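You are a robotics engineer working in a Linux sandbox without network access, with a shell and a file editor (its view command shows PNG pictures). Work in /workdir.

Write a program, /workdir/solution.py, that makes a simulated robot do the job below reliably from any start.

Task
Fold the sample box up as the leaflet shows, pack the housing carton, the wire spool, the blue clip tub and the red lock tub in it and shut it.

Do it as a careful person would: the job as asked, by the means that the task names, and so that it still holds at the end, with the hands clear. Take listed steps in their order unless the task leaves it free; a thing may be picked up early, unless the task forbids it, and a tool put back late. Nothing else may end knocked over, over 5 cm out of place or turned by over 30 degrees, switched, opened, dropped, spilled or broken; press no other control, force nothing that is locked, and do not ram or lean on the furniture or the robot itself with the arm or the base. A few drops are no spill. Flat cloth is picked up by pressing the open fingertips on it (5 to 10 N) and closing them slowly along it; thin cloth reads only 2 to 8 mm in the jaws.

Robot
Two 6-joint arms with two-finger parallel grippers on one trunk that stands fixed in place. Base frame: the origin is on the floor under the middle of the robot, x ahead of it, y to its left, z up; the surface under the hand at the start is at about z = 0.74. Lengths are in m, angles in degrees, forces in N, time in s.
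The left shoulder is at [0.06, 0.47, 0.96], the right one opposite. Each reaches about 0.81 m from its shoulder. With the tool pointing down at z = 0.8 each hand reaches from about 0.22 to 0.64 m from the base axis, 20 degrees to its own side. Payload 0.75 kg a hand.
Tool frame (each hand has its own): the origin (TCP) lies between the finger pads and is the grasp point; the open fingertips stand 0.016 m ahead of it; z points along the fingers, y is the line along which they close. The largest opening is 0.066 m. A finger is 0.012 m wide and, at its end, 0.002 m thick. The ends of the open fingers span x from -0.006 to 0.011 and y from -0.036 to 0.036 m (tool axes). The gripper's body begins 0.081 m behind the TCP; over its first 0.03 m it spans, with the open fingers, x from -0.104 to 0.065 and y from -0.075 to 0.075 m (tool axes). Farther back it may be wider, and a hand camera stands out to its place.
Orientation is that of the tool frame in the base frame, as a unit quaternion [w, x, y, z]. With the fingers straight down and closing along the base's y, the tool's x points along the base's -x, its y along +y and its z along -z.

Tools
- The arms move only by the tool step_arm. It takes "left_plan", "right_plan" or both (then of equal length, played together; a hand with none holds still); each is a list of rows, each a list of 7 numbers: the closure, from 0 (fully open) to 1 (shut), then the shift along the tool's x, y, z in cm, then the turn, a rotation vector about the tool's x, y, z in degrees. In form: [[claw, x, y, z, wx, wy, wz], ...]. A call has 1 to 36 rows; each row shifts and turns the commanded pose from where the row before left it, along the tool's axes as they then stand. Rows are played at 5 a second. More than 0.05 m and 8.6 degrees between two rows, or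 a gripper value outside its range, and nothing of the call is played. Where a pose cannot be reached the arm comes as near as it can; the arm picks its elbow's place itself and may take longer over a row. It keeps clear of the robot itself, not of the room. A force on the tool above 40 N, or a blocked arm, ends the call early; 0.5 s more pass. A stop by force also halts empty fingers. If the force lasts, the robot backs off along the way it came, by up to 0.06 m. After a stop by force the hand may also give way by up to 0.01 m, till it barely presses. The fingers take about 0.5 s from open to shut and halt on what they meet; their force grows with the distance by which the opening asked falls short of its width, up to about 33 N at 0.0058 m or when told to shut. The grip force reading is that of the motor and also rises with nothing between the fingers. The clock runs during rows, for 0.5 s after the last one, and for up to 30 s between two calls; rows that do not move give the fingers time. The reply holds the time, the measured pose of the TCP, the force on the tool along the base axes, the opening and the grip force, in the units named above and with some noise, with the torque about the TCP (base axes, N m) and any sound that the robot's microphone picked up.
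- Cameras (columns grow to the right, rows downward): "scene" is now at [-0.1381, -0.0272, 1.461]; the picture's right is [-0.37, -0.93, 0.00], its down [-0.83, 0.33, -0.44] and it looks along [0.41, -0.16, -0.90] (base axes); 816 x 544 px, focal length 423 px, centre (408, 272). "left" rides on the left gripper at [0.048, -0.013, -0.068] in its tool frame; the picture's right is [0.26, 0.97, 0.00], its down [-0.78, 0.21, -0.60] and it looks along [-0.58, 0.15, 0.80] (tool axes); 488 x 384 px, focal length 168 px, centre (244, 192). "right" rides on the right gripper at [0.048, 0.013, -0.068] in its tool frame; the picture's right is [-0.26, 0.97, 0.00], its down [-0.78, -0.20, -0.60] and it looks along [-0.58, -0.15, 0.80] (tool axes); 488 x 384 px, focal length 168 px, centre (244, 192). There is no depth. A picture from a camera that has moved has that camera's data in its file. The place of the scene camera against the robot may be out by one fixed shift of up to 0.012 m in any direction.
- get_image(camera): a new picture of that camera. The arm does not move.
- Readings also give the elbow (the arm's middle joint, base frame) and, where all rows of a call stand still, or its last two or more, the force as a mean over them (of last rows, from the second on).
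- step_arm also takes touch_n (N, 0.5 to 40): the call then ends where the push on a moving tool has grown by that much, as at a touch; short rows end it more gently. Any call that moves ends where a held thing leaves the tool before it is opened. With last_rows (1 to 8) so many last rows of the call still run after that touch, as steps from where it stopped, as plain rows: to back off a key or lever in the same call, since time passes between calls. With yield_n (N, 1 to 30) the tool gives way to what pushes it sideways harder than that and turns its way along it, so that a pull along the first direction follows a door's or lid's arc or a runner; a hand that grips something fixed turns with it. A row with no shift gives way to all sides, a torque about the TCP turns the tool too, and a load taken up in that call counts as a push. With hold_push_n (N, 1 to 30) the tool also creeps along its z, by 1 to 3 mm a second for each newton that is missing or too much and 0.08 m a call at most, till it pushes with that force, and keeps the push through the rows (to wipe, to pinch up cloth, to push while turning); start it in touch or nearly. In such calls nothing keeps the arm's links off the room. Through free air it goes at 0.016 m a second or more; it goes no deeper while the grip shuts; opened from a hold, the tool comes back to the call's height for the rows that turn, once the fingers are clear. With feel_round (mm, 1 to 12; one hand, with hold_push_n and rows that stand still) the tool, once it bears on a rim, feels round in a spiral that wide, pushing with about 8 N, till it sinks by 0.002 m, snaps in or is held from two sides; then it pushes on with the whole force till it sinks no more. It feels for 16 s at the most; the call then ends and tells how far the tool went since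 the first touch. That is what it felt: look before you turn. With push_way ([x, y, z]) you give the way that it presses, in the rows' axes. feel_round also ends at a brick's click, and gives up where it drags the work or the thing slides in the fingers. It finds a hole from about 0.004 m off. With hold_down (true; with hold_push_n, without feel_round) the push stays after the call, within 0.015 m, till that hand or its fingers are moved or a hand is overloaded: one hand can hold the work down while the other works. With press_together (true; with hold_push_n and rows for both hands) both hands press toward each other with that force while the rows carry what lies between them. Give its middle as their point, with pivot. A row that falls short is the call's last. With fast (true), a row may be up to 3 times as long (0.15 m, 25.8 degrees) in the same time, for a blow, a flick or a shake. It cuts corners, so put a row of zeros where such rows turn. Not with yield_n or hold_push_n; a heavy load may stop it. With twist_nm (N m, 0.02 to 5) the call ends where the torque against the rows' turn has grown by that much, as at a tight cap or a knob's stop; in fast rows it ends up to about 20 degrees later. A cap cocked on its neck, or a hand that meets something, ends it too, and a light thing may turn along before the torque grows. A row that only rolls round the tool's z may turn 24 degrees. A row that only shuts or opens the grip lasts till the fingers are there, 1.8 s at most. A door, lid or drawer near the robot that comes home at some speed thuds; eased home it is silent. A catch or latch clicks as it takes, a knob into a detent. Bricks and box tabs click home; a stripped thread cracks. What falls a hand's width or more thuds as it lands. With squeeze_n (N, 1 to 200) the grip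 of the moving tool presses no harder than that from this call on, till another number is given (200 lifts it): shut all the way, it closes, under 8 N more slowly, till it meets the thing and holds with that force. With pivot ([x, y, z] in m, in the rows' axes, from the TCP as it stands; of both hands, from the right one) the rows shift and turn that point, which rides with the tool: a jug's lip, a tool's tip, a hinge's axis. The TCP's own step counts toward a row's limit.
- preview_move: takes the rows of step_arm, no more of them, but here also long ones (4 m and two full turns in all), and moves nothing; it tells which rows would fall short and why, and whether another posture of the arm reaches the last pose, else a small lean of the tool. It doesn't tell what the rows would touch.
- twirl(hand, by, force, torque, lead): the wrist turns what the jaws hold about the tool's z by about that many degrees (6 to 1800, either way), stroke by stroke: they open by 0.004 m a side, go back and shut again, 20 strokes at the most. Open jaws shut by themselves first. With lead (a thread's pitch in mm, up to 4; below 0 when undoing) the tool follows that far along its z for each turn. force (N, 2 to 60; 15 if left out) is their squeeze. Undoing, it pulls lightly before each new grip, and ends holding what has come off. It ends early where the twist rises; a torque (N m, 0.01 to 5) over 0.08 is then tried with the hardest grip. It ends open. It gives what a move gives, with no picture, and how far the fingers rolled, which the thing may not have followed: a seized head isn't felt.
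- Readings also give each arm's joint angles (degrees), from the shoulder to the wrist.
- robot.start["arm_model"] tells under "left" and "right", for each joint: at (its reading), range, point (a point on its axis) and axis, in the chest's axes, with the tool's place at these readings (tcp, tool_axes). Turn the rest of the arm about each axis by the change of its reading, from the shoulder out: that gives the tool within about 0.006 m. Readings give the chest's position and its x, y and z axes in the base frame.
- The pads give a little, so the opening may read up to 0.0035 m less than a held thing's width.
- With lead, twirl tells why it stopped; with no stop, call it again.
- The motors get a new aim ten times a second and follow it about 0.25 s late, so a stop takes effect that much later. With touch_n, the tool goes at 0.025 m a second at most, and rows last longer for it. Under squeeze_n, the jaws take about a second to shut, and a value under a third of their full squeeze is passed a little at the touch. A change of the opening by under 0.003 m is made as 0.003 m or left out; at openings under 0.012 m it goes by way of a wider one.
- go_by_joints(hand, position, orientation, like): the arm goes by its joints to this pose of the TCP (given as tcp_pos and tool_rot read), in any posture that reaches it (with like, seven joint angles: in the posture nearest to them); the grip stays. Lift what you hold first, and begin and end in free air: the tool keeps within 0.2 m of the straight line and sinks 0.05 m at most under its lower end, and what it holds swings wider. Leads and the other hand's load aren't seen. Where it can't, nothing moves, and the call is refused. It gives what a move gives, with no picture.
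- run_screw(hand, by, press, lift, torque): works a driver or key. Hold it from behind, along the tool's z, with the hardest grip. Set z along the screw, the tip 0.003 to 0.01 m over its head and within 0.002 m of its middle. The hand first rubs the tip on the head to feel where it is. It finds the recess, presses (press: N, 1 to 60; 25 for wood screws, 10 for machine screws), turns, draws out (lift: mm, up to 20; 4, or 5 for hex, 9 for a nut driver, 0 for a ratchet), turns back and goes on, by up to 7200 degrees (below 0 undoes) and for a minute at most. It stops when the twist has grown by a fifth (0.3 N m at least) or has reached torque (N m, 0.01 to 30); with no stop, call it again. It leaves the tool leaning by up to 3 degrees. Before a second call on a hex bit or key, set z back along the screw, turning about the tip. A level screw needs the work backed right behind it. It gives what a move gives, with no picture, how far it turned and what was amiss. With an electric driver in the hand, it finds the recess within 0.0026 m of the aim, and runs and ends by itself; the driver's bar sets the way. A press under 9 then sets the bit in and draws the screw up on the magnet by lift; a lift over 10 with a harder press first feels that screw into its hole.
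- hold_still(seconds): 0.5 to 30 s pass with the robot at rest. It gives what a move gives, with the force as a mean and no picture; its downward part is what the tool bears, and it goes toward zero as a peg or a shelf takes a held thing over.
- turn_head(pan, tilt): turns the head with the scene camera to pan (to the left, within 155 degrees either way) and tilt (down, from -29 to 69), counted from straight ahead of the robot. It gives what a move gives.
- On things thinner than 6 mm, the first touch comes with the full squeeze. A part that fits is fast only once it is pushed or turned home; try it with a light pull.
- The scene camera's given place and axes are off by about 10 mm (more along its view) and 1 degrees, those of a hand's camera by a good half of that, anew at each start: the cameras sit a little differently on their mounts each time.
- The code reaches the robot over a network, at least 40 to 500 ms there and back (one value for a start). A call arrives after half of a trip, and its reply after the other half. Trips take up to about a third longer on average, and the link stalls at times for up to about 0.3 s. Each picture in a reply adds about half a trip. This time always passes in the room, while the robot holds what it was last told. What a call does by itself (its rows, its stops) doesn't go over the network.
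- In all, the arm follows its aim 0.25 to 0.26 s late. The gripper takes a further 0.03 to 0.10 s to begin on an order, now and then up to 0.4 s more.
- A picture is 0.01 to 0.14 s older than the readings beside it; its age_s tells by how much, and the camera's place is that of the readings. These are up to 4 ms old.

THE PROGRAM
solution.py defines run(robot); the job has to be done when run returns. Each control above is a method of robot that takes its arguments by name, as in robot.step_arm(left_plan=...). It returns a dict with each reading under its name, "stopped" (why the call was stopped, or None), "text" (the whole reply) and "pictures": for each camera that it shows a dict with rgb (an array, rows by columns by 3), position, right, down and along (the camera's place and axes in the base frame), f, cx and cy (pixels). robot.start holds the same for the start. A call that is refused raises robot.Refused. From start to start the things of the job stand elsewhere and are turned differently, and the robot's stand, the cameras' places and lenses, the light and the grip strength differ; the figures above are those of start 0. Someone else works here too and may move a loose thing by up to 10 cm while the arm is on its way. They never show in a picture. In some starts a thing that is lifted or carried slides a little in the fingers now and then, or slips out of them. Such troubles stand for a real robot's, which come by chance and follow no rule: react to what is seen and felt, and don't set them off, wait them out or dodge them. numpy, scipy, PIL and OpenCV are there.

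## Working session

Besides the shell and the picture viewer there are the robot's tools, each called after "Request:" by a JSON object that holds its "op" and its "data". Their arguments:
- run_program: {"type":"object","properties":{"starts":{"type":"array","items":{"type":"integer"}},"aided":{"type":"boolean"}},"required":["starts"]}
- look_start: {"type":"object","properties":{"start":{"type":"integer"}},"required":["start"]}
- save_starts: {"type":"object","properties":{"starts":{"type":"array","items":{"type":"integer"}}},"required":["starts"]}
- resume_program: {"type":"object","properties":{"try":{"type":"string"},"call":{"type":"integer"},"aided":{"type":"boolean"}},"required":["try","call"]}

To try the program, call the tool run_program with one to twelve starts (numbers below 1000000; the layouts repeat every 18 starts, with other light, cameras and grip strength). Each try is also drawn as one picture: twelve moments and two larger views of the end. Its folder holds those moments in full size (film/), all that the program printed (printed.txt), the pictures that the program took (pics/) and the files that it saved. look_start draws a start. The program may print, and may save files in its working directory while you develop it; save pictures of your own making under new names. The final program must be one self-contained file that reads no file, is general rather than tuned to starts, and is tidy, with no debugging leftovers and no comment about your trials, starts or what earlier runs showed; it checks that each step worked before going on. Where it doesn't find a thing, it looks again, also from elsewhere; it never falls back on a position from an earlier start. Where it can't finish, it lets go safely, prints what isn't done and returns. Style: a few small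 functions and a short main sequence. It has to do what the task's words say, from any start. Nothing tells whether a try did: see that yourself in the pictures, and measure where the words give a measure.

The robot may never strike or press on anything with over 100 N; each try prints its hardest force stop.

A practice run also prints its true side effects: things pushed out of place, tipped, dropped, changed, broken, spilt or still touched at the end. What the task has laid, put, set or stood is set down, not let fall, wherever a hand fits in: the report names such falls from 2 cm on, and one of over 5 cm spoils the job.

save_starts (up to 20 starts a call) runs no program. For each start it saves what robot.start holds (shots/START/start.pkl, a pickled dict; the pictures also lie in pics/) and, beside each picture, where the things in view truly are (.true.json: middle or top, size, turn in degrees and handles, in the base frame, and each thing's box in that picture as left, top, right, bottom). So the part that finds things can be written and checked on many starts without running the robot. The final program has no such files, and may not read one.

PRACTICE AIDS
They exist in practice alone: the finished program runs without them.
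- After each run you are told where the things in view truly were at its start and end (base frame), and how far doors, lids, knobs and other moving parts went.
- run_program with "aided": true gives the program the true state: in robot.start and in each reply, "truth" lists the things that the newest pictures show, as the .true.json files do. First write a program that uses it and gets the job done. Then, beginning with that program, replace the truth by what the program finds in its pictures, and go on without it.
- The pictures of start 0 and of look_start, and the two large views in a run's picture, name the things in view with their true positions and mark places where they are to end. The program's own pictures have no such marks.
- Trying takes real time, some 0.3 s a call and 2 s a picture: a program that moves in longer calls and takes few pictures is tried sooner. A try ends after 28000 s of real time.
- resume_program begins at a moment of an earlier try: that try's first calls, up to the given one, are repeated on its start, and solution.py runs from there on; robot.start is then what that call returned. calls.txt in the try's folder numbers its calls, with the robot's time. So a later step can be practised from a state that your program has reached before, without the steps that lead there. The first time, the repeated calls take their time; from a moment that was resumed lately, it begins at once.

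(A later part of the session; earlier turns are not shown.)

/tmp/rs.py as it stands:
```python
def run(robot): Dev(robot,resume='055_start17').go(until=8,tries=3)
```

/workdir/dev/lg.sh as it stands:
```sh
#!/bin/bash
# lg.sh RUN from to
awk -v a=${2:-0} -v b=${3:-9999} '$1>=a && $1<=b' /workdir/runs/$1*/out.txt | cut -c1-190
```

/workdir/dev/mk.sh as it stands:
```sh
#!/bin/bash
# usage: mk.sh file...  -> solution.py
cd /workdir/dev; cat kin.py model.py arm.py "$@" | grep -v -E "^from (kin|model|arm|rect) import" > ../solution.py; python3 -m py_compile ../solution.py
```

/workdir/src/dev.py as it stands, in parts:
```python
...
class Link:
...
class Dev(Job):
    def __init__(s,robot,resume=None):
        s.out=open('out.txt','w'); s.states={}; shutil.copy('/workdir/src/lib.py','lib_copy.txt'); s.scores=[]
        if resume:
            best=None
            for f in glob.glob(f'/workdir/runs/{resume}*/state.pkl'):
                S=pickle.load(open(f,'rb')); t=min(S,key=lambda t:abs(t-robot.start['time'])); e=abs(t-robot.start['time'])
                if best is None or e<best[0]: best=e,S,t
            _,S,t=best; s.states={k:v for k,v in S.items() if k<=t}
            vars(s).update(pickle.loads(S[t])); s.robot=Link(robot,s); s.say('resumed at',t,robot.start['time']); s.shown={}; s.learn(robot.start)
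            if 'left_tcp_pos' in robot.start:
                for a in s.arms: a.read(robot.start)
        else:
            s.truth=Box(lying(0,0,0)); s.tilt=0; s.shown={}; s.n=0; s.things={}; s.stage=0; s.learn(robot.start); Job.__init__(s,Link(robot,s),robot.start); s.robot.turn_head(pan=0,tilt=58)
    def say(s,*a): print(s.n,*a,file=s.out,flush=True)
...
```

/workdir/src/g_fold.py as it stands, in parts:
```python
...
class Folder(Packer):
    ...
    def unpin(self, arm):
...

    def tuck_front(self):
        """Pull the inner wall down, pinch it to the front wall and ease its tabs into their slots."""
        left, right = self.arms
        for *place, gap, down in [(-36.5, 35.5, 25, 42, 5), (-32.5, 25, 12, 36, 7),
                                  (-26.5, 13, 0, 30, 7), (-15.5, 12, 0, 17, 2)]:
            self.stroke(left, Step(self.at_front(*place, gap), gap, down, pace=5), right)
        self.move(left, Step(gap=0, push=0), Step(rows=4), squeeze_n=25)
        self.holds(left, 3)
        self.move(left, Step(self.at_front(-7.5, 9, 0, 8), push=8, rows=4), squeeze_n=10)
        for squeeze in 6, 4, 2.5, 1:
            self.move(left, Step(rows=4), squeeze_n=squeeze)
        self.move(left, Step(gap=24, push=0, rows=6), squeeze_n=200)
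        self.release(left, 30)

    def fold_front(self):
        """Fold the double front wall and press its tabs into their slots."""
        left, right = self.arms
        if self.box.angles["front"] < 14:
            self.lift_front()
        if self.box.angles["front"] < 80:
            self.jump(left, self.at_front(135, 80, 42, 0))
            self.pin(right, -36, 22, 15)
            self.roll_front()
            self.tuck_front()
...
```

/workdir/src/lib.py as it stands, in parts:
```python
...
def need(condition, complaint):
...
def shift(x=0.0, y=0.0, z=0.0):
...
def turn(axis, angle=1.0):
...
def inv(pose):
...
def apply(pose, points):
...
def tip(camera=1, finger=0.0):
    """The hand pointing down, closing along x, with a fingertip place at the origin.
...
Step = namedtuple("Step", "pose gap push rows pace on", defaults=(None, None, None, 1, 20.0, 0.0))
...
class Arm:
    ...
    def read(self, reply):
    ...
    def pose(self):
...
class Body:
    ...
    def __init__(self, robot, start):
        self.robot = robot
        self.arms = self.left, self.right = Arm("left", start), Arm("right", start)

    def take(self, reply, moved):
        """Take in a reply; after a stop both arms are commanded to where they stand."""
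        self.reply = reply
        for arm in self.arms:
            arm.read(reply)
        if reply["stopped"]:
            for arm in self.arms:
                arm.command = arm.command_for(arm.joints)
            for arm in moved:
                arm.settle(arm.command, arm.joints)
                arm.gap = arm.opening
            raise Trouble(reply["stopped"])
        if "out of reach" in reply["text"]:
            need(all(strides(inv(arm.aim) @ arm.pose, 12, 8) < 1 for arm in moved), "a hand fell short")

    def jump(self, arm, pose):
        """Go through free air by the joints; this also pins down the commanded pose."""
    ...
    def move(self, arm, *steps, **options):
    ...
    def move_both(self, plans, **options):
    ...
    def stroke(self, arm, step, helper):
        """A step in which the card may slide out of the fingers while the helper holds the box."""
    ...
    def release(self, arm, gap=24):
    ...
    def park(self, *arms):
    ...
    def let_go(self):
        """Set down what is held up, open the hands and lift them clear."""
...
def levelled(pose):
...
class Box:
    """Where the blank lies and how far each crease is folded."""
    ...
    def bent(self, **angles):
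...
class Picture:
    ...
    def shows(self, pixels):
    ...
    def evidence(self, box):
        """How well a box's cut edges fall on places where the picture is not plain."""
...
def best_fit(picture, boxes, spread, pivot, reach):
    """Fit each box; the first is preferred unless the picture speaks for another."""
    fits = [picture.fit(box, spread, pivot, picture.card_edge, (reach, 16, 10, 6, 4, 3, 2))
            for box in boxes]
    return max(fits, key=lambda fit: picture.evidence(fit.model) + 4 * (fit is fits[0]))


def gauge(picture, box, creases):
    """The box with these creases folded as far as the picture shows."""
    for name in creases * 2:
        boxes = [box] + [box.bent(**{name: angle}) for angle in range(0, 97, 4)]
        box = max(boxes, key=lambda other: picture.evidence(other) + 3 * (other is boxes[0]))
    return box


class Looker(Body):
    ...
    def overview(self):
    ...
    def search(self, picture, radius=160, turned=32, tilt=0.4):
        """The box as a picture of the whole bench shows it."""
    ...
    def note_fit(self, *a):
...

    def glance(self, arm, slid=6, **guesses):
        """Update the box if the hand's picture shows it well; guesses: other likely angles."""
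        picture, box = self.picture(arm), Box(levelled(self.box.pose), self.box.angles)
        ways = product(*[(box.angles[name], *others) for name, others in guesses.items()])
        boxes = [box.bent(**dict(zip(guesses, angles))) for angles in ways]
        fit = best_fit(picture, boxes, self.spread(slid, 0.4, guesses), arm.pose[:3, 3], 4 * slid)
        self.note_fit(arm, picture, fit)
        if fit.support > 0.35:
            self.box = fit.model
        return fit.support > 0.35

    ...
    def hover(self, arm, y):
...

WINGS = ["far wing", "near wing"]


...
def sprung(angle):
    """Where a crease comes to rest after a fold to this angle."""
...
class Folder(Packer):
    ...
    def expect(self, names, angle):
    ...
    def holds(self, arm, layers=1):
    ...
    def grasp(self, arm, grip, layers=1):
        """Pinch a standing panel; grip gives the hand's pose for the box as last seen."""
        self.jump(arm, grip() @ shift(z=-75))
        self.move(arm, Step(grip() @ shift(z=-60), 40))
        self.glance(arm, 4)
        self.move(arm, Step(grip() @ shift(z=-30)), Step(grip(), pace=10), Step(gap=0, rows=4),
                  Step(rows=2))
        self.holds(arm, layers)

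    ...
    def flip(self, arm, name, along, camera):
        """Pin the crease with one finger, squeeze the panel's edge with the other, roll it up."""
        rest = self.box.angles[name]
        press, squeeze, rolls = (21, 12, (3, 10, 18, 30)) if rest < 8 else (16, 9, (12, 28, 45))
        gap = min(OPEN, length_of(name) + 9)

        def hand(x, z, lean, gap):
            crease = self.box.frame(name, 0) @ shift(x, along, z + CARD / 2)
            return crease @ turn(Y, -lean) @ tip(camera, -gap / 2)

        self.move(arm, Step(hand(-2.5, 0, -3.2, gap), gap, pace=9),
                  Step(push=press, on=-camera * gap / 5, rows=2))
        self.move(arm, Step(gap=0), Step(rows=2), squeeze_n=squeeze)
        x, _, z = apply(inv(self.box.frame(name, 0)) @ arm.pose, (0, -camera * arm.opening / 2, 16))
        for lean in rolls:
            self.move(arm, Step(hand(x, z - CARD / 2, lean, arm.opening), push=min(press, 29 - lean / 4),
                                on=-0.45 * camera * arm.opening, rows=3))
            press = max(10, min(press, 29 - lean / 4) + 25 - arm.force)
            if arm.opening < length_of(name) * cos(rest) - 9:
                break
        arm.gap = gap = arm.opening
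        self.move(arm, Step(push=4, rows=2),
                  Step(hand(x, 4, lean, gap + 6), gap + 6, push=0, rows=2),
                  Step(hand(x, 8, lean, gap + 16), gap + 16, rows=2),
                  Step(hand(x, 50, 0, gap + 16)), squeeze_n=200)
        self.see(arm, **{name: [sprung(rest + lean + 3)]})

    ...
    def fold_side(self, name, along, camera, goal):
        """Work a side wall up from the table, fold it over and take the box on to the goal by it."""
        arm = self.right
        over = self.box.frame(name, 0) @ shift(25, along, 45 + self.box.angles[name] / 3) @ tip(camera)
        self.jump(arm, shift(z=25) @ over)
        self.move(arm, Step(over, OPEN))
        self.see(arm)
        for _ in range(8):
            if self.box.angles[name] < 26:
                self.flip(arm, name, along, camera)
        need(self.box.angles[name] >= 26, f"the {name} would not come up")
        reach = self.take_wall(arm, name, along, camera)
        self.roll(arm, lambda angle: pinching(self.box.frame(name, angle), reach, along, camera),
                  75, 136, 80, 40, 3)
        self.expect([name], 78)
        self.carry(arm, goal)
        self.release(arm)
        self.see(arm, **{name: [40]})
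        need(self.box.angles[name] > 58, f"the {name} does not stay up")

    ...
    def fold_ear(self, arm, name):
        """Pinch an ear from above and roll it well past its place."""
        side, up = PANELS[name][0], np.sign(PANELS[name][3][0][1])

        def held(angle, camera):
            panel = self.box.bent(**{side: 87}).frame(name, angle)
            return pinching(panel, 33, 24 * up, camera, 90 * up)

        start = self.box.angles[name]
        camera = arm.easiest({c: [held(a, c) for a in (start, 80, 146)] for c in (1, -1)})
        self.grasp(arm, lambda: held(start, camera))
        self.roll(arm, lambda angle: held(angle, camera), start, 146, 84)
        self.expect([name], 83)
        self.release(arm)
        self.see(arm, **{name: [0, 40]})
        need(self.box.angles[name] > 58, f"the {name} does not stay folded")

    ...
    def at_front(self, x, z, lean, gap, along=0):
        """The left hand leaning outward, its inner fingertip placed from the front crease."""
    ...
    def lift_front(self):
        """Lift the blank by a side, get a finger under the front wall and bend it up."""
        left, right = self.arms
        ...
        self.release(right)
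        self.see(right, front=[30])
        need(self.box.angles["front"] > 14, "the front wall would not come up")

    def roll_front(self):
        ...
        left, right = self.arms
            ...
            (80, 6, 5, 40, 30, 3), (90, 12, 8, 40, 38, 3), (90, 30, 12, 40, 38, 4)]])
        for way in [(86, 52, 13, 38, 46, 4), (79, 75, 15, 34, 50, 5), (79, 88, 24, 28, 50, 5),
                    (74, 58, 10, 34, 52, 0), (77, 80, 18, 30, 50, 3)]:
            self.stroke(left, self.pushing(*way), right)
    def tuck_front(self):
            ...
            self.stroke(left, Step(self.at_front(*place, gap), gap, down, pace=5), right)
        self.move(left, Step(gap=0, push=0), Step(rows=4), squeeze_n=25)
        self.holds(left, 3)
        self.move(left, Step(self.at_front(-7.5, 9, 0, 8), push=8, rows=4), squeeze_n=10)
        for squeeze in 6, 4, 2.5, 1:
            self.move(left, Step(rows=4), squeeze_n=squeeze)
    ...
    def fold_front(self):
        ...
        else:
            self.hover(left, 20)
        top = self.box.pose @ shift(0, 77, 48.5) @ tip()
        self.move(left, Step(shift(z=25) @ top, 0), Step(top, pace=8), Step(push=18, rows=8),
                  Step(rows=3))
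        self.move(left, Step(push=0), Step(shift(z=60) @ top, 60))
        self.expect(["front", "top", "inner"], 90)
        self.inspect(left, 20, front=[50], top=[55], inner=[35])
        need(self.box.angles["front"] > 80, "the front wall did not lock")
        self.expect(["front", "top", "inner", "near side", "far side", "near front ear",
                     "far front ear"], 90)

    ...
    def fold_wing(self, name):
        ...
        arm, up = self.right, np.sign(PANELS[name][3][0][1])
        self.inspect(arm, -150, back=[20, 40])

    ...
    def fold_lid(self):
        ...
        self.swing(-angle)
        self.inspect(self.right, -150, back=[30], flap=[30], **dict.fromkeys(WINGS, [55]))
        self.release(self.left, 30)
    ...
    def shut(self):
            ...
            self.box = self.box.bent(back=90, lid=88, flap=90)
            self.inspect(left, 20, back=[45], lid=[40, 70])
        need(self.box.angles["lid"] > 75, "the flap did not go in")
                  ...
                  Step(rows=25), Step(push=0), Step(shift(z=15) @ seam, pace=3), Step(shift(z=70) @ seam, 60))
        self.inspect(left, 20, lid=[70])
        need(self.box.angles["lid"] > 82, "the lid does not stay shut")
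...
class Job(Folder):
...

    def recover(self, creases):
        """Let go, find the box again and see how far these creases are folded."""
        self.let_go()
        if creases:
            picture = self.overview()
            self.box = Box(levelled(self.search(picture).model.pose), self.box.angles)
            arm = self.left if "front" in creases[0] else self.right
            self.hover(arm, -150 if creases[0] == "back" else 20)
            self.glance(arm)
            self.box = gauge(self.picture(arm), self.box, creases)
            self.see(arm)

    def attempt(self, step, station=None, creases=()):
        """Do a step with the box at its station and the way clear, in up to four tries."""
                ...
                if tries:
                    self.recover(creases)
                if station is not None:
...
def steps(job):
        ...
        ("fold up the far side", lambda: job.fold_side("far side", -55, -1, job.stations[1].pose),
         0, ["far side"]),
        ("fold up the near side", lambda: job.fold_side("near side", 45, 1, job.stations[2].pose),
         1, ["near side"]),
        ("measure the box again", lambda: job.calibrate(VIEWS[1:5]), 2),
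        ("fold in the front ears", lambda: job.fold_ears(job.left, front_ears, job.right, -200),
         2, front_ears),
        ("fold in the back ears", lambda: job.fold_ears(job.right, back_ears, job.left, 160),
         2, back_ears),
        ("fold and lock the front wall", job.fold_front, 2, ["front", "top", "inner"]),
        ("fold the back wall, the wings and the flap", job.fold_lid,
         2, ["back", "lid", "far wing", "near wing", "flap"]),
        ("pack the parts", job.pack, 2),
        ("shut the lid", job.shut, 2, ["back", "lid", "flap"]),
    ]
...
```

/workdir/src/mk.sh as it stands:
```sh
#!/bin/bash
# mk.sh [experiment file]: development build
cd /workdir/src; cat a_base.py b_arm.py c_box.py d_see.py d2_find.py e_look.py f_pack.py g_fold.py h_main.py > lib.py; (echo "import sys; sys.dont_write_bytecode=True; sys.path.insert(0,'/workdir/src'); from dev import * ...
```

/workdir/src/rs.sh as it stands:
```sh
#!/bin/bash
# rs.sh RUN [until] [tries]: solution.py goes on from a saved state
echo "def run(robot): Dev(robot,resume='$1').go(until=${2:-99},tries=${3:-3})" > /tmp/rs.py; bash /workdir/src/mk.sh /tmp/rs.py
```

```bash
cd /workdir/src; python3 - <<'E'
import re
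def sub(f,a,b,n=1):
    s=open(f).read(); assert s.count(a)>=1,(f,a); open(f,'w').write(s.replace(a,b) if n==0 else s.replace(a,b,n))
sub('e_look.py','''    return max(fits, key=lambda fit: picture.evidence(fit.model) + 4 * (fit is fits[0]))


def gauge(picture, box, creases):
    """The box with these creases folded as far as the picture shows."""
    for name in creases * 2:
        boxes = [box] + [box.bent(**{name: angle}) for angle in range(0, 97, 4)]
        box = max(boxes, key=lambda other: picture.evidence(other) + 3 * (other is boxes[0]))
    return box
''','''    return max(fits, key=lambda fit: picture.evidence(fit.model) + 40 * fit.support + 4 * (fit is fits[0]))


def maybe(creases, *rests):
    """Angles at which a crease, or a chain of them, may have come to rest."""
    return [dict(zip(creases.split(", "), np.atleast_1d(angles))) for angles in rests]


def any_rest(crease):
    return maybe(crease, 0, 12, 25, 42, 60, 80)


FRONT_RESTS = maybe("front, top, inner", (0, 0, 0), (27, 1, 1), (45, 10, 5), (50, 45, 8),
                    (50, 55, 35), (50, 52, 60), (90, 85, 95))
LID_RESTS = maybe("back, lid", (0, 0), (20, 4), (40, 8), (45, 25), (45, 45), (90, 70), (90, 88))
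''')
s=open('e_look.py').read()
i=s.index('    def glance(self')
s=s[:i]+'''    def glance(self, arm, *doubts, slid=6):
        """Update the box if the hand's picture shows it well; each doubt lists other angles."""
        picture, box = self.picture(arm), self.box
        for others in doubts or [[]]:
            box = Box(levelled(box.pose), box.angles)
            boxes = [box] + [box.bent(**angles) for angles in others]
            spread = self.spread(slid, 0.4, set().union(*others))
            fit = best_fit(picture, boxes, spread, arm.pose[:3, 3], 4 * slid)
            box = fit.model
        self.note_fit(arm, picture, fit)
        if fit.support > 0.35:
            self.box = box
        return fit.support > 0.35

    def see(self, arm, *doubts):
        need(self.glance(arm, *doubts), "the box is not where it should be")

    def inspect(self, arm, y, *doubts):
        """See the box from well above its near side."""
        self.jump(arm, self.box.pose @ shift(-70, y, 200) @ turn(Z, 90) @ tip())
        self.see(arm, *doubts)
'''
open('e_look.py','w').write(s)
g='g_fold.py'
sub(g,'self.glance(arm, 4)','self.glance(arm, slid=4)')
sub(g,'self.see(arm, **{name: [sprung(rest + lean + 3)]})','self.see(arm, maybe(name, sprung(rest + lean + 3)))')
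sub(g,'self.see(arm, **{name: [40]})','self.see(arm, maybe(name, 40))')
sub(g,'self.see(arm, **{name: [0, 40]})','self.see(arm, maybe(name, 0, 40))')
sub(g,'self.see(right, front=[30])','self.see(right, maybe("front", 30))')
sub(g,'self.inspect(arm, -150, back=[20, 40])','self.inspect(arm, -150, maybe("back", 20, 40))',0)
sub(g,'self.inspect(self.right, -150, back=[30], flap=[30], **dict.fromkeys(WINGS, [55]))','self.inspect(self.right, -150, maybe("back", 30), *[maybe(name, 45) for name in LID_PARTS])')
sub(g,'WINGS = ["far wing", "near wing"]','WINGS = ["far wing", "near wing"]\nLID_PARTS = WINGS + ["flap"]')
sub(g,'self.inspect(left, 20, back=[45], lid=[40, 70])','self.inspect(left, 20, LID_RESTS)')
sub(g,'self.inspect(left, 20, lid=[70])','self.inspect(left, 20, LID_RESTS)')
sub(g,'''(79, 88, 24, 28, 50, 5),
                    (74, 58, 10, 34, 52, 0), (77, 80, 18, 30, 50, 3)]:''','(79, 88, 24, 28, 50, 5)]:')
sub(g,'''        self.move(left, Step(gap=0, push=0), Step(rows=4), squeeze_n=25)
        self.holds(left, 3)
        self.move(left, Step(self.at_front(-7.5, 9, 0, 8), push=8, rows=4), squeeze_n=10)
''','''        self.move(left, Step(self.at_front(-7.5, 9, 0, 8), 0, 0, rows=4), Step(rows=3))
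        self.holds(left, 3)
        self.move(left, Step(push=8, rows=4), squeeze_n=10)
''')
sub(g,'''        else:
            self.hover(left, 20)
        top = self.box.pose @ shift(0, 77, 48.5) @ tip()
        self.move(left, Step(shift(z=25) @ top, 0), Step(top, pace=8), Step(push=18, rows=8),
                  Step(rows=3))
        self.move(left, Step(push=0), Step(shift(z=60) @ top, 60))
        self.expect(["front", "top", "inner"], 90)
        self.inspect(left, 20, front=[50], top=[55], inner=[35])
        need(self.box.angles["front"] > 80, "the front wall did not lock")
''','''        self.inspect(left, 20, FRONT_RESTS)
        need(self.box.angles["front"] > 80, "the tabs missed their slots")
        top = self.box.pose @ shift(0, 77, 48.5) @ turn(Z, 90) @ tip()
        self.move(left, Step(shift(z=25) @ top, 0), Step(top, pace=8), Step(push=22, rows=10),
                  Step(rows=3))
        self.move(left, Step(push=0), Step(shift(z=60) @ top, 60))
        need(self.clicked, "the tabs did not click home")
''')
sub('b_arm.py','''        self.reply = reply
''','''        self.reply = reply
        self.clicked |= "click" in reply["text"]
''')
sub('b_arm.py','self.robot = robot\n','self.robot, self.clicked = robot, False\n')
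h='h_main.py'
sub(h,'''    def recover(self, creases):
        """Let go, find the box again and see how far these creases are folded."""
        self.let_go()
        if creases:
            picture = self.overview()
            self.box = Box(levelled(self.search(picture).model.pose), self.box.angles)
            arm = self.left if "front" in creases[0] else self.right
            self.hover(arm, -150 if creases[0] == "back" else 20)
            self.glance(arm)
            self.box = gauge(self.picture(arm), self.box, creases)
            self.see(arm)

    def attempt(self, step, station=None, creases=()):''','''    def recover(self, doubts):
        """Let go, find the box again and see how far the creases in doubt are folded."""
        self.let_go()
        if doubts:
            self.box = Box(levelled(self.search(self.overview()).model.pose), self.box.angles)
            crease = min(doubts[0][0])
            arm = self.left if "front" in crease else self.right
            self.inspect(arm, -150 if crease == "back" else 20, *doubts * 2)

    def attempt(self, step, station=None, *doubts):''')
sub(h,'self.recover(creases)','self.recover(doubts)')
sub(h,'0, ["far side"])','0, any_rest("far side"))')
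sub(h,'1, ["near side"])','1, any_rest("near side"))')
sub(h,'2, front_ears)','2, *map(any_rest, front_ears))')
sub(h,'2, back_ears)','2, *map(any_rest, back_ears))')
sub(h,'2, ["front", "top", "inner"])','2, FRONT_RESTS)')
sub(h,'2, ["back", "lid", "far wing", "near wing", "flap"])','2, LID_RESTS, *map(any_rest, LID_PARTS))')
sub(h,'2, ["back", "lid", "flap"])','2, LID_RESTS, any_rest("flap"))')
sub('dev.py',"s.robot=Link(robot,s); s.say(","s.robot=Link(robot,s); s.clicked=getattr(s,'clicked',False); s.say(")
E
grep -n "hover" *.py | grep -v lib.py; sed -n '/def fold_front/,/# the lid/p' g_fold.py
```

```text
    def fold_front(self):
        """Fold the double front wall and press its tabs into their slots."""
        left, right = self.arms
        if self.box.angles["front"] < 14:
            self.lift_front()
        if self.box.angles["front"] < 80:
            self.jump(left, self.at_front(135, 80, 42, 0))
            self.pin(right, -36, 22, 15)
            self.roll_front()
            self.tuck_front()
            self.unpin(right)
            self.park(right)
        self.inspect(left, 20, FRONT_RESTS)
        need(self.box.angles["front"] > 80, "the tabs missed their slots")
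        top = self.box.pose @ shift(0, 77, 48.5) @ turn(Z, 90) @ tip()
        self.move(left, Step(shift(z=25) @ top, 0), Step(top, pace=8), Step(push=22, rows=10),
                  Step(rows=3))
        self.move(left, Step(push=0), Step(shift(z=60) @ top, 60))
        need(self.clicked, "the tabs did not click home")
        self.expect(["front", "top", "inner", "near side", "far side", "near front ear",
                     "far front ear"], 90)

    # the lid
```

```bash
cd /workdir/src; sed -i 's/top = self.box.pose @ shift(0, 77, 48.5) @ turn(Z, 90) @ tip()/top = self.box.pose @ shift(0, 77, 48.5) @ tip()/' g_fold.py; bash rs.sh 055_start17 99 3; cat ../solution.py
```

```text
import sys; sys.dont_write_bytecode=True; sys.path.insert(0,'/workdir/src'); from dev import *
def run(robot): Dev(robot,resume='055_start17').go(until=99,tries=3)
```

Request:
{"op": "resume_program", "data": {"try": "055_start17", "call": 181, "aided": true}}

```text
start 17: the program ran to its end; ended at 622 s after 106 calls; force stops 0; side effects: none; picture: runs/058_start17/film.png
truly, at the start (base frame, m): sample box middle [0.405, -0.088, 0.741], turned -167.0 degrees; housing carton middle [0.526, 0.156, 0.751], turned 96.0 degrees; sample box inside top [0.406, -0.09, 0.743], turned -167.0 degrees; wire spool middle [0.642, 0.203, 0.751], turned 96.0 degrees; blue clip tub middle [0.338, 0.178, 0.751], turned 103.0 degrees; red lock tub middle [0.302, 0.339, 0.751], turned -3.0 degrees; sample box right side middle [0.298, -0.113, 0.741], turned to 0.0 degrees (shut 90.0, open 0.0); sample box front wall middle [0.381, 0.014, 0.741], turned to -0.0 degrees (shut 90.0, open 0.0); sample box right front ear middle [0.274, -0.009, 0.741], turned to -0.0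 degrees (shut 90.0, open 0.0); sample box wall top middle [0.375, 0.041, 0.741], turned to -0.0 degrees (shut 90.0, open 0.0); sample box inner wall middle [0.369, 0.066, 0.741], turned to 0.0 degrees (shut 90.0, open 0.0); sample box back wall middle [0.43, -0.19, 0.741], turned to -0.0 degrees (shut 90.0, open 0.0); sample box right back ear middle [0.323, -0.215, 0.741], turned to 0.0 degrees (shut 90.0, open 0.0); sample box left side middle [0.513, -0.063, 0.741], turned to 0.0 degrees (shut 90.0, open 0.0); sample box left front ear middle [0.488, 0.042, 0.741], turned to -0.0 degrees (shut 90.0, open 0.0); black lead plug middle [0.467, 0.406, 0.746], turned -90.0 degrees
truly, at the end (base frame, m): sample box middle [0.337, -0.029, 0.741], turned 177.0 degrees; housing carton middle [0.526, 0.156, 0.751], turned 96.0 degrees; sample box inside top [0.337, -0.03, 0.743], turned 177.0 degrees; wire spool middle [0.642, 0.203, 0.751], turned 96.0 degrees; blue clip tub middle [0.335, 0.262, 0.751], turned 112.0 degrees; red lock tub middle [0.302, 0.339, 0.751], turned -3.0 degrees; sample box inner wall middle [0.341, 0.059, 0.792], turned to 62.8 degrees (shut 90.0, open 0.0); sample box right side middle [0.247, -0.024, 0.765], turned to 81.5 degrees (shut 90.0, open 0.0); sample box right front ear middle [0.279, 0.055, 0.769], turned to 84.8 degrees (shut 90.0, open 0.0); sample box right back ear middle [0.269, -0.106, 0.769], turned to 83.8 degrees (shut 90.0, open 0.0); sample box front wall middle [0.341, 0.068, 0.76], turned to 51.3 degrees (shut 90.0, open 0.0); sample box left front ear middle [0.402, 0.049, 0.769], turned to 84.6 degrees (shut 90.0, open 0.0); sample box left side middle [0.427, -0.033, 0.765], turned to 81.6 degrees (shut 90.0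, open 0.0); sample box left back ear middle [0.397, -0.113, 0.769], turned to 83.4 degrees (shut 90.0, open 0.0); sample box back wall middle [0.332, -0.134, 0.742], turned to 0.2 degrees (shut 90.0, open 0.0); sample box right lid wing middle [0.227, -0.232, 0.742], turned to 0.4 degrees (shut 90.0, open 0.0)
truly, parts that move: sample box right side turns from 90 (shut) to 0 (open) degrees: 0 at the start, 0 to 91.1 on the way, 81.5 at the end; sample box front wall turns from 90 (shut) to 0 (open) degrees: -0 at the start, -0 to 94.3 on the way, 51.3 at the end; sample box right front ear turns from 90 (shut) to 0 (open) degrees: -0 at the start, -0 to 118 on the way, 84.8 at the end; sample box wall top turns from 90 (shut) to 0 (open) degrees: -0 at the start, -0.3 to 96.9 on the way, 48.7 at the end; sample box inner wall turns from 90 (shut) to 0 (open) degrees: 0 at the start, 0 to 110.7 on the way, 62.8 at the end; sample box back wall turns from 90 (shut) to 0 (open) degrees: -0 at the start, -1.2 to 0.3 on the way, 0.2 at the end; sample box right back ear turns from 90 (shut) to 0 (open) degrees: 0 at the start, 0 to 83.8 on the way, 83.8 at the end; sample box left side turns from 90 (shut) to 0 (open) degrees: 0 at the start, 0 to 91.8 on the way, 81.6 at the end
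221 fold and lock the front wall : the tabs missed their slots
254 fold and lock the front wall : the tabs missed their slots
287 fold and lock the front wall : the tabs missed their slots
failed 7 enough
```

```bash
cd /workdir; bash dev/lg.sh 058 200 290 | grep -v " fit \|let_go"
```

```text
200 pin r 2,-45,3 e 1,-3,1 g0/26 F20 @=333,-28,-2
201 roll_fro l -1,104,76 e -2,-4,2 g0/24 F9 front=68 top=6 inner=5 @=334,-29,-2
202 roll_fro l -3,70,64 e -4,-3,1 g38/0 F15 fs=76 ns=79 ffe=108 nfe=118 front=94 top=20 inner=13
203 roll_fro l -3,67,57 e -3,-4,4 g46/1 F14 top=32
204 roll_fro l -2,72,46 e -2,-3,3 g51/3 F15 fs=78 ffe=106 nfe=105 top=50
205 roll_fro l -2,74,38 e -2,-0,3 g51/3 F15 fs=87 ns=87 front=87 top=80
206 tuck_fro l 2,59,33 e 1,1,6 g42/2 F18 fs=92 ns=91 nfe=102 front=89 top=89
207 tuck_fro l 2,60,36 e 2,-2,14 g38/7 F32 top=86 inner=18
208 tuck_fro l -2,66,11 e -2,1,-3 g30/1 F13 fs=90 ffe=90 nfe=90 top=97 inner=56
209 tuck_fro l -2,69,10 e -2,-1,-2 g20/16 F11 ns=89 top=86 inner=79
210 tuck_fro l -2,75,11 e -2,1,2 g8/30 F5 fs=88 top=70 inner=110 @=334,-30,-2
211 tuck_fro l -2,74,11 e -2,1,2 g9/11 F11 @=334,-29,-2
212 tuck_fro l -2,74,11 e -2,1,2 g9/7 F2 
213 tuck_fro l -2,74,11 e -2,1,2 g9/4 F10 
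214 tuck_fro l -2,74,11 e -2,1,2 g9/4 F9 top=72 inner=108
215 tuck_fro l -2,74,11 e -2,1,2 g9/3 F2 
216 tuck_fro l 1,75,11 e 0,2,2 g23/0 F10 top=70
217 release l -0,74,67 e -1,2,-2 g60/0 F7 fs=81 ns=81 ffe=84 nfe=85 front=51 top=49 inner=62
218 unpin r 0,-43,101 e 1,-2,-0 g0/26 F8 @=335,-29,-2
221 TROUBLE the tabs missed their slots fold_front<attempt
221 LET GO
222 release l -68,16,260 e 2,1,-0 g60/0 F26 
231 pin r 1,-41,82 e -1,-1,0 g60/0 F6 
233 pin r 0,-44,2 e -1,-3,1 r -1,-1,2 g0/24 F22 
234 roll_fro l 4,60,38 e 1,1,-0 g50/0 F13 nfe=89 front=84 inner=59
235 tuck_fro l 3,63,23 e 0,4,-3 g42/0 F13 fs=84 ns=84 front=87 inner=82
236 tuck_fro l 2,63,20 e -0,1,-2 g36/2 F15 inner=92
237 tuck_fro l 2,64,14 e 0,0,0 g31/1 F4 fs=86 ns=86 inner=94 @=335,-28,-2 stopped in row 2 (left hand): the held thing left the tool; the comman
238 tuck_fro r 1,-45,2 e -1,-3,1 r -1,-1,2 g0/24 F23 inner=92
239 tuck_fro l 2,66,7 e -0,2,-7 g28/1 F5 
240 tuck_fro l 2,72,4 e 0,0,0 g18/0 F8 fs=88 ns=88 front=89 inner=102 @=335,-29,-2 stopped in row 1 (left hand): the held thing left the tool; the comman
241 tuck_fro r 1,-44,2 e -0,-3,1 r -1,-1,2 g0/24 F26 
242 tuck_fro l 0,71,5 e -2,2,-7 g18/1 F14 inner=100
243 tuck_fro l 0,75,6 e -3,2,-3 g8/24 F13 inner=110
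244 tuck_fro l 0,75,6 e -2,2,-3 g8/23 F9 
245 tuck_fro l 0,74,6 e -3,2,-3 g8/23 F8 @=335,-28,-2
246 tuck_fro l 0,74,6 e -2,2,-3 g8/24 F8 
247 tuck_fro l -1,74,6 e -2,2,-3 g8/23 F7 @=336,-28,-2
248 tuck_fro l -1,74,6 e -2,2,-3 g8/24 F6 
249 tuck_fro l 0,74,7 e -2,2,-3 g24/1 F5 inner=102
250 release l 2,72,65 e 0,1,-4 g60/0 F7 fs=82 ns=81 nfe=85 front=51 inner=63
251 unpin r 1,-43,100 e -0,-1,-2 g0/24 F7 @=335,-28,-2
254 TROUBLE the tabs missed their slots fold_front<attempt
254 LET GO
255 release l -68,14,260 e -0,-0,-1 g60/0 F26 
264 pin r 3,-41,82 e 0,-1,0 g60/0 F6 
266 pin r 0,-43,2 e -1,-2,1 g0/25 F20 
267 roll_fro l 5,60,38 e 2,2,-1 g51/1 F14 nfe=90 front=83 inner=58
268 tuck_fro l 4,61,26 e 0,0,0 g42/0 F7 ns=83 front=87 inner=83 stopped in row 3 (left hand): the held thing left the tool; the comman
269 tuck_fro r 0,-43,2 e -1,-2,1 r -1,-1,2 g0/25 F23 fs=84 inner=80
270 tuck_fro l 3,62,25 e 1,3,-2 g42/1 F10 
271 tuck_fro l 3,63,21 e -0,1,-1 g37/1 F14 inner=93
272 tuck_fro l -2,66,5 e 0,0,0 g32/1 F1 fs=87 ns=87 inner=96 @=336,-28,-2 stopped in row 2 (left hand): the held thing left the tool; the comman
273 tuck_fro r -0,-43,2 e -1,-2,1 r -1,-1,2 g0/26 F22 
274 tuck_fro l -2,66,6 e -4,1,-7 g32/1 F6 inner=94
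275 tuck_fro l -3,70,7 e -2,1,-6 g17/1 F21 front=89 inner=104 @=337,-28,-3
276 tuck_fro l -2,75,7 e -2,1,-3 g8/22 F17 inner=111 @=337,-29,-3
277 tuck_fro l -2,75,7 e -2,1,-3 g8/22 F2 
278 tuck_fro l -2,75,7 e -2,1,-3 g8/22 F3 
279 tuck_fro l -2,75,7 e -2,1,-3 g8/22 F3 
280 tuck_fro l -2,74,7 e -2,1,-3 g8/22 F4 @=337,-28,-3
281 tuck_fro l -2,74,7 e -2,1,-3 g8/23 F4 
282 tuck_fro l -2,74,7 e -2,2,-2 g24/0 F12 inner=100
283 release l -0,74,70 e -0,2,0 g60/0 F7 fs=82 ns=82 nfe=85 front=51 inner=63
284 unpin r 1,-41,99 e 1,-1,-3 g0/26 F7 @=337,-29,-3
287 TROUBLE the tabs missed their slots fold_front<attempt
```

```bash
cd /workdir/src; cat > /tmp/x.py <<'E'
def run(robot):
    s=Dev(robot,resume='058_start17'); left,right=s.arms; Y_=s.box.pose[:3,1]
    def st(tag):
        A=s.truth.angles; print(tag,fm([A[k] for k in('front','top','inner')],1),f'g{left.opening:.1f}/{left.grip:.0f}',fm(apply(inv(s.truth.pose)@left.pose,(3.4,-left.opening/2,16)),1),fm(s.reply['left_contact_force']),s.clicked)
    def go(tag,*steps,**k):
        try: s.move(left,*steps,**k)
        except Trouble as t: print(str(t)[:60])
        st(tag)
    st('0'); left.gap=left.opening
    go('open',Step(s.at_front(-8,10,0,22),22,4*Y_,rows=3),squeeze_n=200)
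    go('up',Step(s.at_front(-9,28,0,22),22,0,pace=6))
    for z,f in (24,4),(20,8),(16,12),(13,9),(10,6),(7,3),(5,0):
        go(f'wipe{z}',Step(s.at_front(-8,z,0,22),22,f*(Y_-Z),rows=3))
    go('back',Step(s.at_front(-15,5,0,22),22,0,rows=6))
    s.release(left,30); st('rel')
E
bash mk.sh /tmp/x.py
```

```text
(no output)
```

Request:
{"op": "resume_program", "data": {"try": "058_start17", "call": 210, "aided": true}}

```text
start 17: the program ran to its end; ended at 505 s after 11 calls; force stops 0; side effects: sample box is still touched; picture: runs/059_start17/film.png
truly, at the start (base frame, m): sample box middle [0.405, -0.088, 0.741], turned -167.0 degrees; housing carton middle [0.526, 0.156, 0.751], turned 96.0 degrees; sample box inside top [0.406, -0.09, 0.743], turned -167.0 degrees; wire spool middle [0.642, 0.203, 0.751], turned 96.0 degrees; blue clip tub middle [0.338, 0.178, 0.751], turned 103.0 degrees; red lock tub middle [0.302, 0.339, 0.751], turned -3.0 degrees; sample box right side middle [0.298, -0.113, 0.741], turned to 0.0 degrees (shut 90.0, open 0.0); sample box front wall middle [0.381, 0.014, 0.741], turned to -0.0 degrees (shut 90.0, open 0.0); sample box right front ear middle [0.274, -0.009, 0.741], turned to -0.0 degrees (shut 90.0, open 0.0); sample box wall top middle [0.375, 0.041, 0.741], turned to -0.0 degrees (shut 90.0, open 0.0); sample box inner wall middle [0.369, 0.066, 0.741], turned to 0.0 degrees (shut 90.0, open 0.0); sample box back wall middle [0.43, -0.19, 0.741], turned to -0.0 degrees (shut 90.0, open 0.0); sample box right back ear middle [0.323, -0.215, 0.741], turned to 0.0 degrees (shut 90.0, open 0.0); sample box left side middle [0.513, -0.063, 0.741], turned to 0.0 degrees (shut 90.0,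 open 0.0); sample box left front ear middle [0.488, 0.042, 0.741], turned to -0.0 degrees (shut 90.0, open 0.0); black lead plug middle [0.467, 0.406, 0.746], turned -90.0 degrees
truly, at the end (base frame, m): sample box middle [0.339, -0.012, 0.741], turned 174.0 degrees; housing carton middle [0.526, 0.156, 0.751], turned 96.0 degrees; sample box inside top [0.339, -0.014, 0.743], turned 174.0 degrees; blue clip tub middle [0.335, 0.262, 0.751], turned 112.0 degrees; red lock tub middle [0.302, 0.339, 0.751], turned -3.0 degrees; sample box wall top middle [0.347, 0.066, 0.789], turned to 80.1 degrees (shut 90.0, open 0.0); sample box back wall middle [0.329, -0.117, 0.742], turned to 0.3 degrees (shut 90.0, open 0.0); sample box inner wall middle [0.346, 0.062, 0.767], turned to 98.9 degrees (shut 90.0, open 0.0); sample box right back ear middle [0.271, -0.087, 0.765], turned to 83.7 degrees (shut 90.0, open 0.0); sample box front wall middle [0.347, 0.069, 0.765], turned to 89.5 degrees (shut 90.0, open 0.0); sample box left back ear middle [0.392, -0.099, 0.765], turned to 83.4 degrees (shut 90.0, open 0.0); sample box right side middle [0.252, -0.004, 0.765], turned to 88.7 degrees (shut 90.0, open 0.0); sample box left side middle [0.426, -0.021, 0.765], turned to 88.7 degrees (shut 90.0, open 0.0); sample box lid middle [0.319, -0.217, 0.742], turned to -0.3 degrees (shut 90.0, open 0.0); sample box right lid wing middle [0.219, -0.21, 0.742], turned to 0.4 degrees (shut 90.0, open 0.0); sample box left lid wing middle [0.419, -0.229, 0.742], turned to 0.1 degrees (shut 90.0, open 0.0)
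truly, parts that move: sample box right side turns from 90 (shut) to 0 (open) degrees: 0 at the start, 0 to 91.1 on the way, 88.7 at the end; sample box front wall turns from 90 (shut) to 0 (open) degrees: -0 at the start, -0 to 94.3 on the way, 89.5 at the end; sample box right front ear turns from 90 (shut) to 0 (open) degrees: -0 at the start, -0 to 118 on the way, 89.6 at the end; sample box wall top turns from 90 (shut) to 0 (open) degrees: -0 at the start, -0.3 to 96.9 on the way, 80.1 at the end; sample box inner wall turns from 90 (shut) to 0 (open) degrees: 0 at the start, 0 to 109.9 on the way, 98.9 at the end; sample box back wall turns from 90 (shut) to 0 (open) degrees: -0 at the start, -1.2 to 0.3 on the way, 0.3 at the end; sample box right back ear turns from 90 (shut) to 0 (open) degrees: 0 at the start, 0 to 83.8 on the way, 83.7 at the end; sample box left side turns from 90 (shut) to 0 (open) degrees: 0 at the start, 0 to 91.8 on the way, 88.7 at the end
0 90.0,70.2,109.9 g8.0/30 -1.7,70.5,10.9 0,-5,0 False
open 89.8,69.4,109.1 g23.4/6 1.1,68.9,9.4 2,-16,-7 False
up 89.7,71.7,107.0 g21.7/0 1.5,66.5,26.4 3,-3,-6 False
wipe24 89.7,75.3,105.0 g23.1/5 2.6,69.5,23.3 -6,-4,7 False
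wipe20 89.7,77.1,103.2 g24.1/8 2.9,70.1,22.3 -3,-20,12 False
wipe16 89.6,80.9,99.6 g24.5/9 5.2,70.0,14.7 -2,-25,13 True
wipe13 89.6,80.9,99.5 g23.8/7 5.4,70.3,11.0 -2,-12,12 True
wipe10 89.6,80.9,99.5 g22.4/3 4.4,69.9,4.5 3,-9,8 True
wipe7 89.5,80.4,98.6 g22.0/0 1.7,67.3,0.6 2,-2,7 True
wipe5 89.5,80.4,98.6 g22.0/0 -5.2,57.7,0.7 -7,13,5 True
back 89.5,80.4,98.6 g23.1/3 -5.2,55.8,0.6 -13,28,6 True
rel 89.5,80.1,98.9 g59.5/0 -5.5,25.7,65.3 1,-1,-7 True
```

```bash
cd /workdir/src; python3 - <<'E'
s=open('g_fold.py').read()
i=s.index('    def tuck_front'); j=s.index('    def fold_front')
s=s[:i]+'''    def tuck_front(self):
        """Pull the inner wall down and pinch it to the front wall."""
        left, right = self.arms
        for *place, gap, down in [(-36.5, 35.5, 25, 42, 5), (-32.5, 25, 12, 36, 7),
                                  (-26.5, 13, 0, 30, 7), (-15.5, 12, 0, 17, 2)]:
            self.stroke(left, Step(self.at_front(*place, gap), gap, down, pace=5), right)
        self.move(left, Step(self.at_front(-7.5, 9, 0, 8), 0, 0, rows=4), Step(rows=3))
        self.holds(left, 3)

    def seat_tabs(self):
        """Wipe one finger down the inner wall, so that its tabs drop into their slots."""
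        left, right = self.arms
        outward, left.gap = self.box.pose[:3, 1], left.opening
        wipe = [(25, 4), (21, 8), (18, 11), (15, 7), (13, 3), (12, 0)]
        self.move(left, Step(self.at_front(-8, 10, 0, 22), 22, 4 * outward, rows=3),
                  Step(self.at_front(-9, 29, 0, 22), push=0, pace=6))
        self.move_both({
            left: [Step(self.at_front(-8, z, 0, 22), push=force * (outward - Z), rows=5) for z, force in wipe],
            right: [Step(push=-force * outward - 15 * Z, rows=5) for _, force in wipe]})
        self.move(left, Step(self.at_front(-15, 14, 0, 22), rows=5))
        self.release(left, 30)

'''+s[j:]
s=s.replace('''            self.tuck_front()
''','''            self.tuck_front()
            self.seat_tabs()
''')
open('g_fold.py','w').write(s)
E
cat > /tmp/x.py <<'E'
def run(robot):
    s=Dev(robot,resume='058_start17'); left,right=s.arms
    s.seat_tabs(); s.unpin(right); s.park(right); s.box=s.box.bent(front=90,top=85,inner=95); s.fold_front(); s.stage=8; s.go(tries=3)
E
bash mk.sh /tmp/x.py
```

```text
(no output)
```

Request:
{"op": "resume_program", "data": {"try": "058_start17", "call": 210, "aided": true}}

```text
start 17: the program ran to its end; ended at 730 s after 107 calls; force stops 0; side effects: none; picture: runs/060_start17/film.png
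truly, at the start (base frame, m): sample box middle [0.405, -0.088, 0.741], turned -167.0 degrees; housing carton middle [0.526, 0.156, 0.751], turned 96.0 degrees; sample box inside top [0.406, -0.09, 0.743], turned -167.0 degrees; wire spool middle [0.642, 0.203, 0.751], turned 96.0 degrees; blue clip tub middle [0.338, 0.178, 0.751], turned 103.0 degrees; red lock tub middle [0.302, 0.339, 0.751], turned -3.0 degrees; sample box right side middle [0.298, -0.113, 0.741], turned to 0.0 degrees (shut 90.0, open 0.0); sample box front wall middle [0.381, 0.014, 0.741], turned to -0.0 degrees (shut 90.0, open 0.0); sample box right front ear middle [0.274, -0.009, 0.741], turned to -0.0 degrees (shut 90.0, open 0.0); sample box wall top middle [0.375, 0.041, 0.741], turned to -0.0 degrees (shut 90.0, open 0.0); sample box inner wall middle [0.369, 0.066, 0.741], turned to 0.0 degrees (shut 90.0, open 0.0); sample box back wall middle [0.43, -0.19, 0.741], turned to -0.0 degrees (shut 90.0, open 0.0); sample box right back ear middle [0.323, -0.215, 0.741], turned to 0.0 degrees (shut 90.0, open 0.0); sample box left side middle [0.513, -0.063, 0.741], turned to 0.0 degrees (shut 90.0, open 0.0); sample box left front ear middle [0.488, 0.042, 0.741], turned to -0.0 degrees (shut 90.0, open 0.0); black lead plug middle [0.467, 0.406, 0.746], turned -90.0 degrees
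truly, at the end (base frame, m): sample box middle [0.324, -0.012, 0.741], turned -177.0 degrees; housing carton middle [0.526, 0.156, 0.751], turned 96.0 degrees; sample box inside top [0.324, -0.014, 0.743], turned -177.0 degrees; wire spool middle [0.355, -0.046, 0.754], turned 33.0 degrees; blue clip tub middle [0.335, 0.262, 0.751], turned 112.0 degrees; red lock tub middle [0.302, 0.339, 0.751], turned -3.0 degrees; sample box lid flap middle [0.337, -0.291, 0.801], turned to 72.4 degrees (shut 90.0, open 0.0); sample box right lid wing middle [0.251, -0.218, 0.785], turned to 89.0 degrees (shut 90.0, open 0.0); black test lead middle [0.348, 0.429, 0.743]; red test lead middle [0.348, 0.527, 0.743]; orange t-shirt middle [0.411, -0.549, 0.77], its own corners (two of the hem, then the upper outer ends) [[0.357, -0.567, 0.741], [0.369, -0.504, 0.741], [0.398, -0.453, 0.741], [0.457, -0.571, 0.745]], the middle of its top edge [0.4, -0.496, 0.771], 21% lying open; sample box lid middle [0.334, -0.215, 0.767], turned to -0.6 degrees (shut 90.0, open 0.0); sample box left lid wing middle [0.416, -0.21, 0.785], turned to 88.9 degrees (shut 90.0, open 0.0); black lead plug middle [0.467, 0.406, 0.746], turned -90.0 degrees; black lead plug middle [0.467, 0.452, 0.746], turned -90.0 degrees; red lead plug middle [0.467, 0.504, 0.746], turned -90.0 degrees
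truly, parts that move: sample box right side turns from 90 (shut) to 0 (open) degrees: 0 at the start, 0 to 89.2 on the way, 89.1 at the end; sample box front wall turns from 90 (shut) to 0 (open) degrees: -0 at the start, -0 to 90.5 on the way, 89.4 at the end; sample box right front ear turns from 90 (shut) to 0 (open) degrees: -0 at the start, -0 to 89.7 on the way, 89.6 at the end; sample box wall top turns from 90 (shut) to 0 (open) degrees: -0 at the start, -0 to 90 on the way, 87.4 at the end; sample box inner wall turns from 90 (shut) to 0 (open) degrees: 0 at the start, 0 to 109.9 on the way, 91.7 at the end; sample box back wall turns from 90 (shut) to 0 (open) degrees: -0 at the start, -1.7 to 87.9 on the way, 12.2 at the end; sample box right back ear turns from 90 (shut) to 0 (open) degrees: 0 at the start, 0 to 85.8 on the way, 85.5 at the end; sample box left side turns from 90 (shut) to 0 (open) degrees: 0 at the start, 0 to 89.2 on the way, 89.1 at the end
244 fold the back wall, the wings and the flap : the right hand lost the card
307 pack the parts : the wire spool is not where it should be
317 pack the parts : not to be seen: wire spool
failed 9 enough
```

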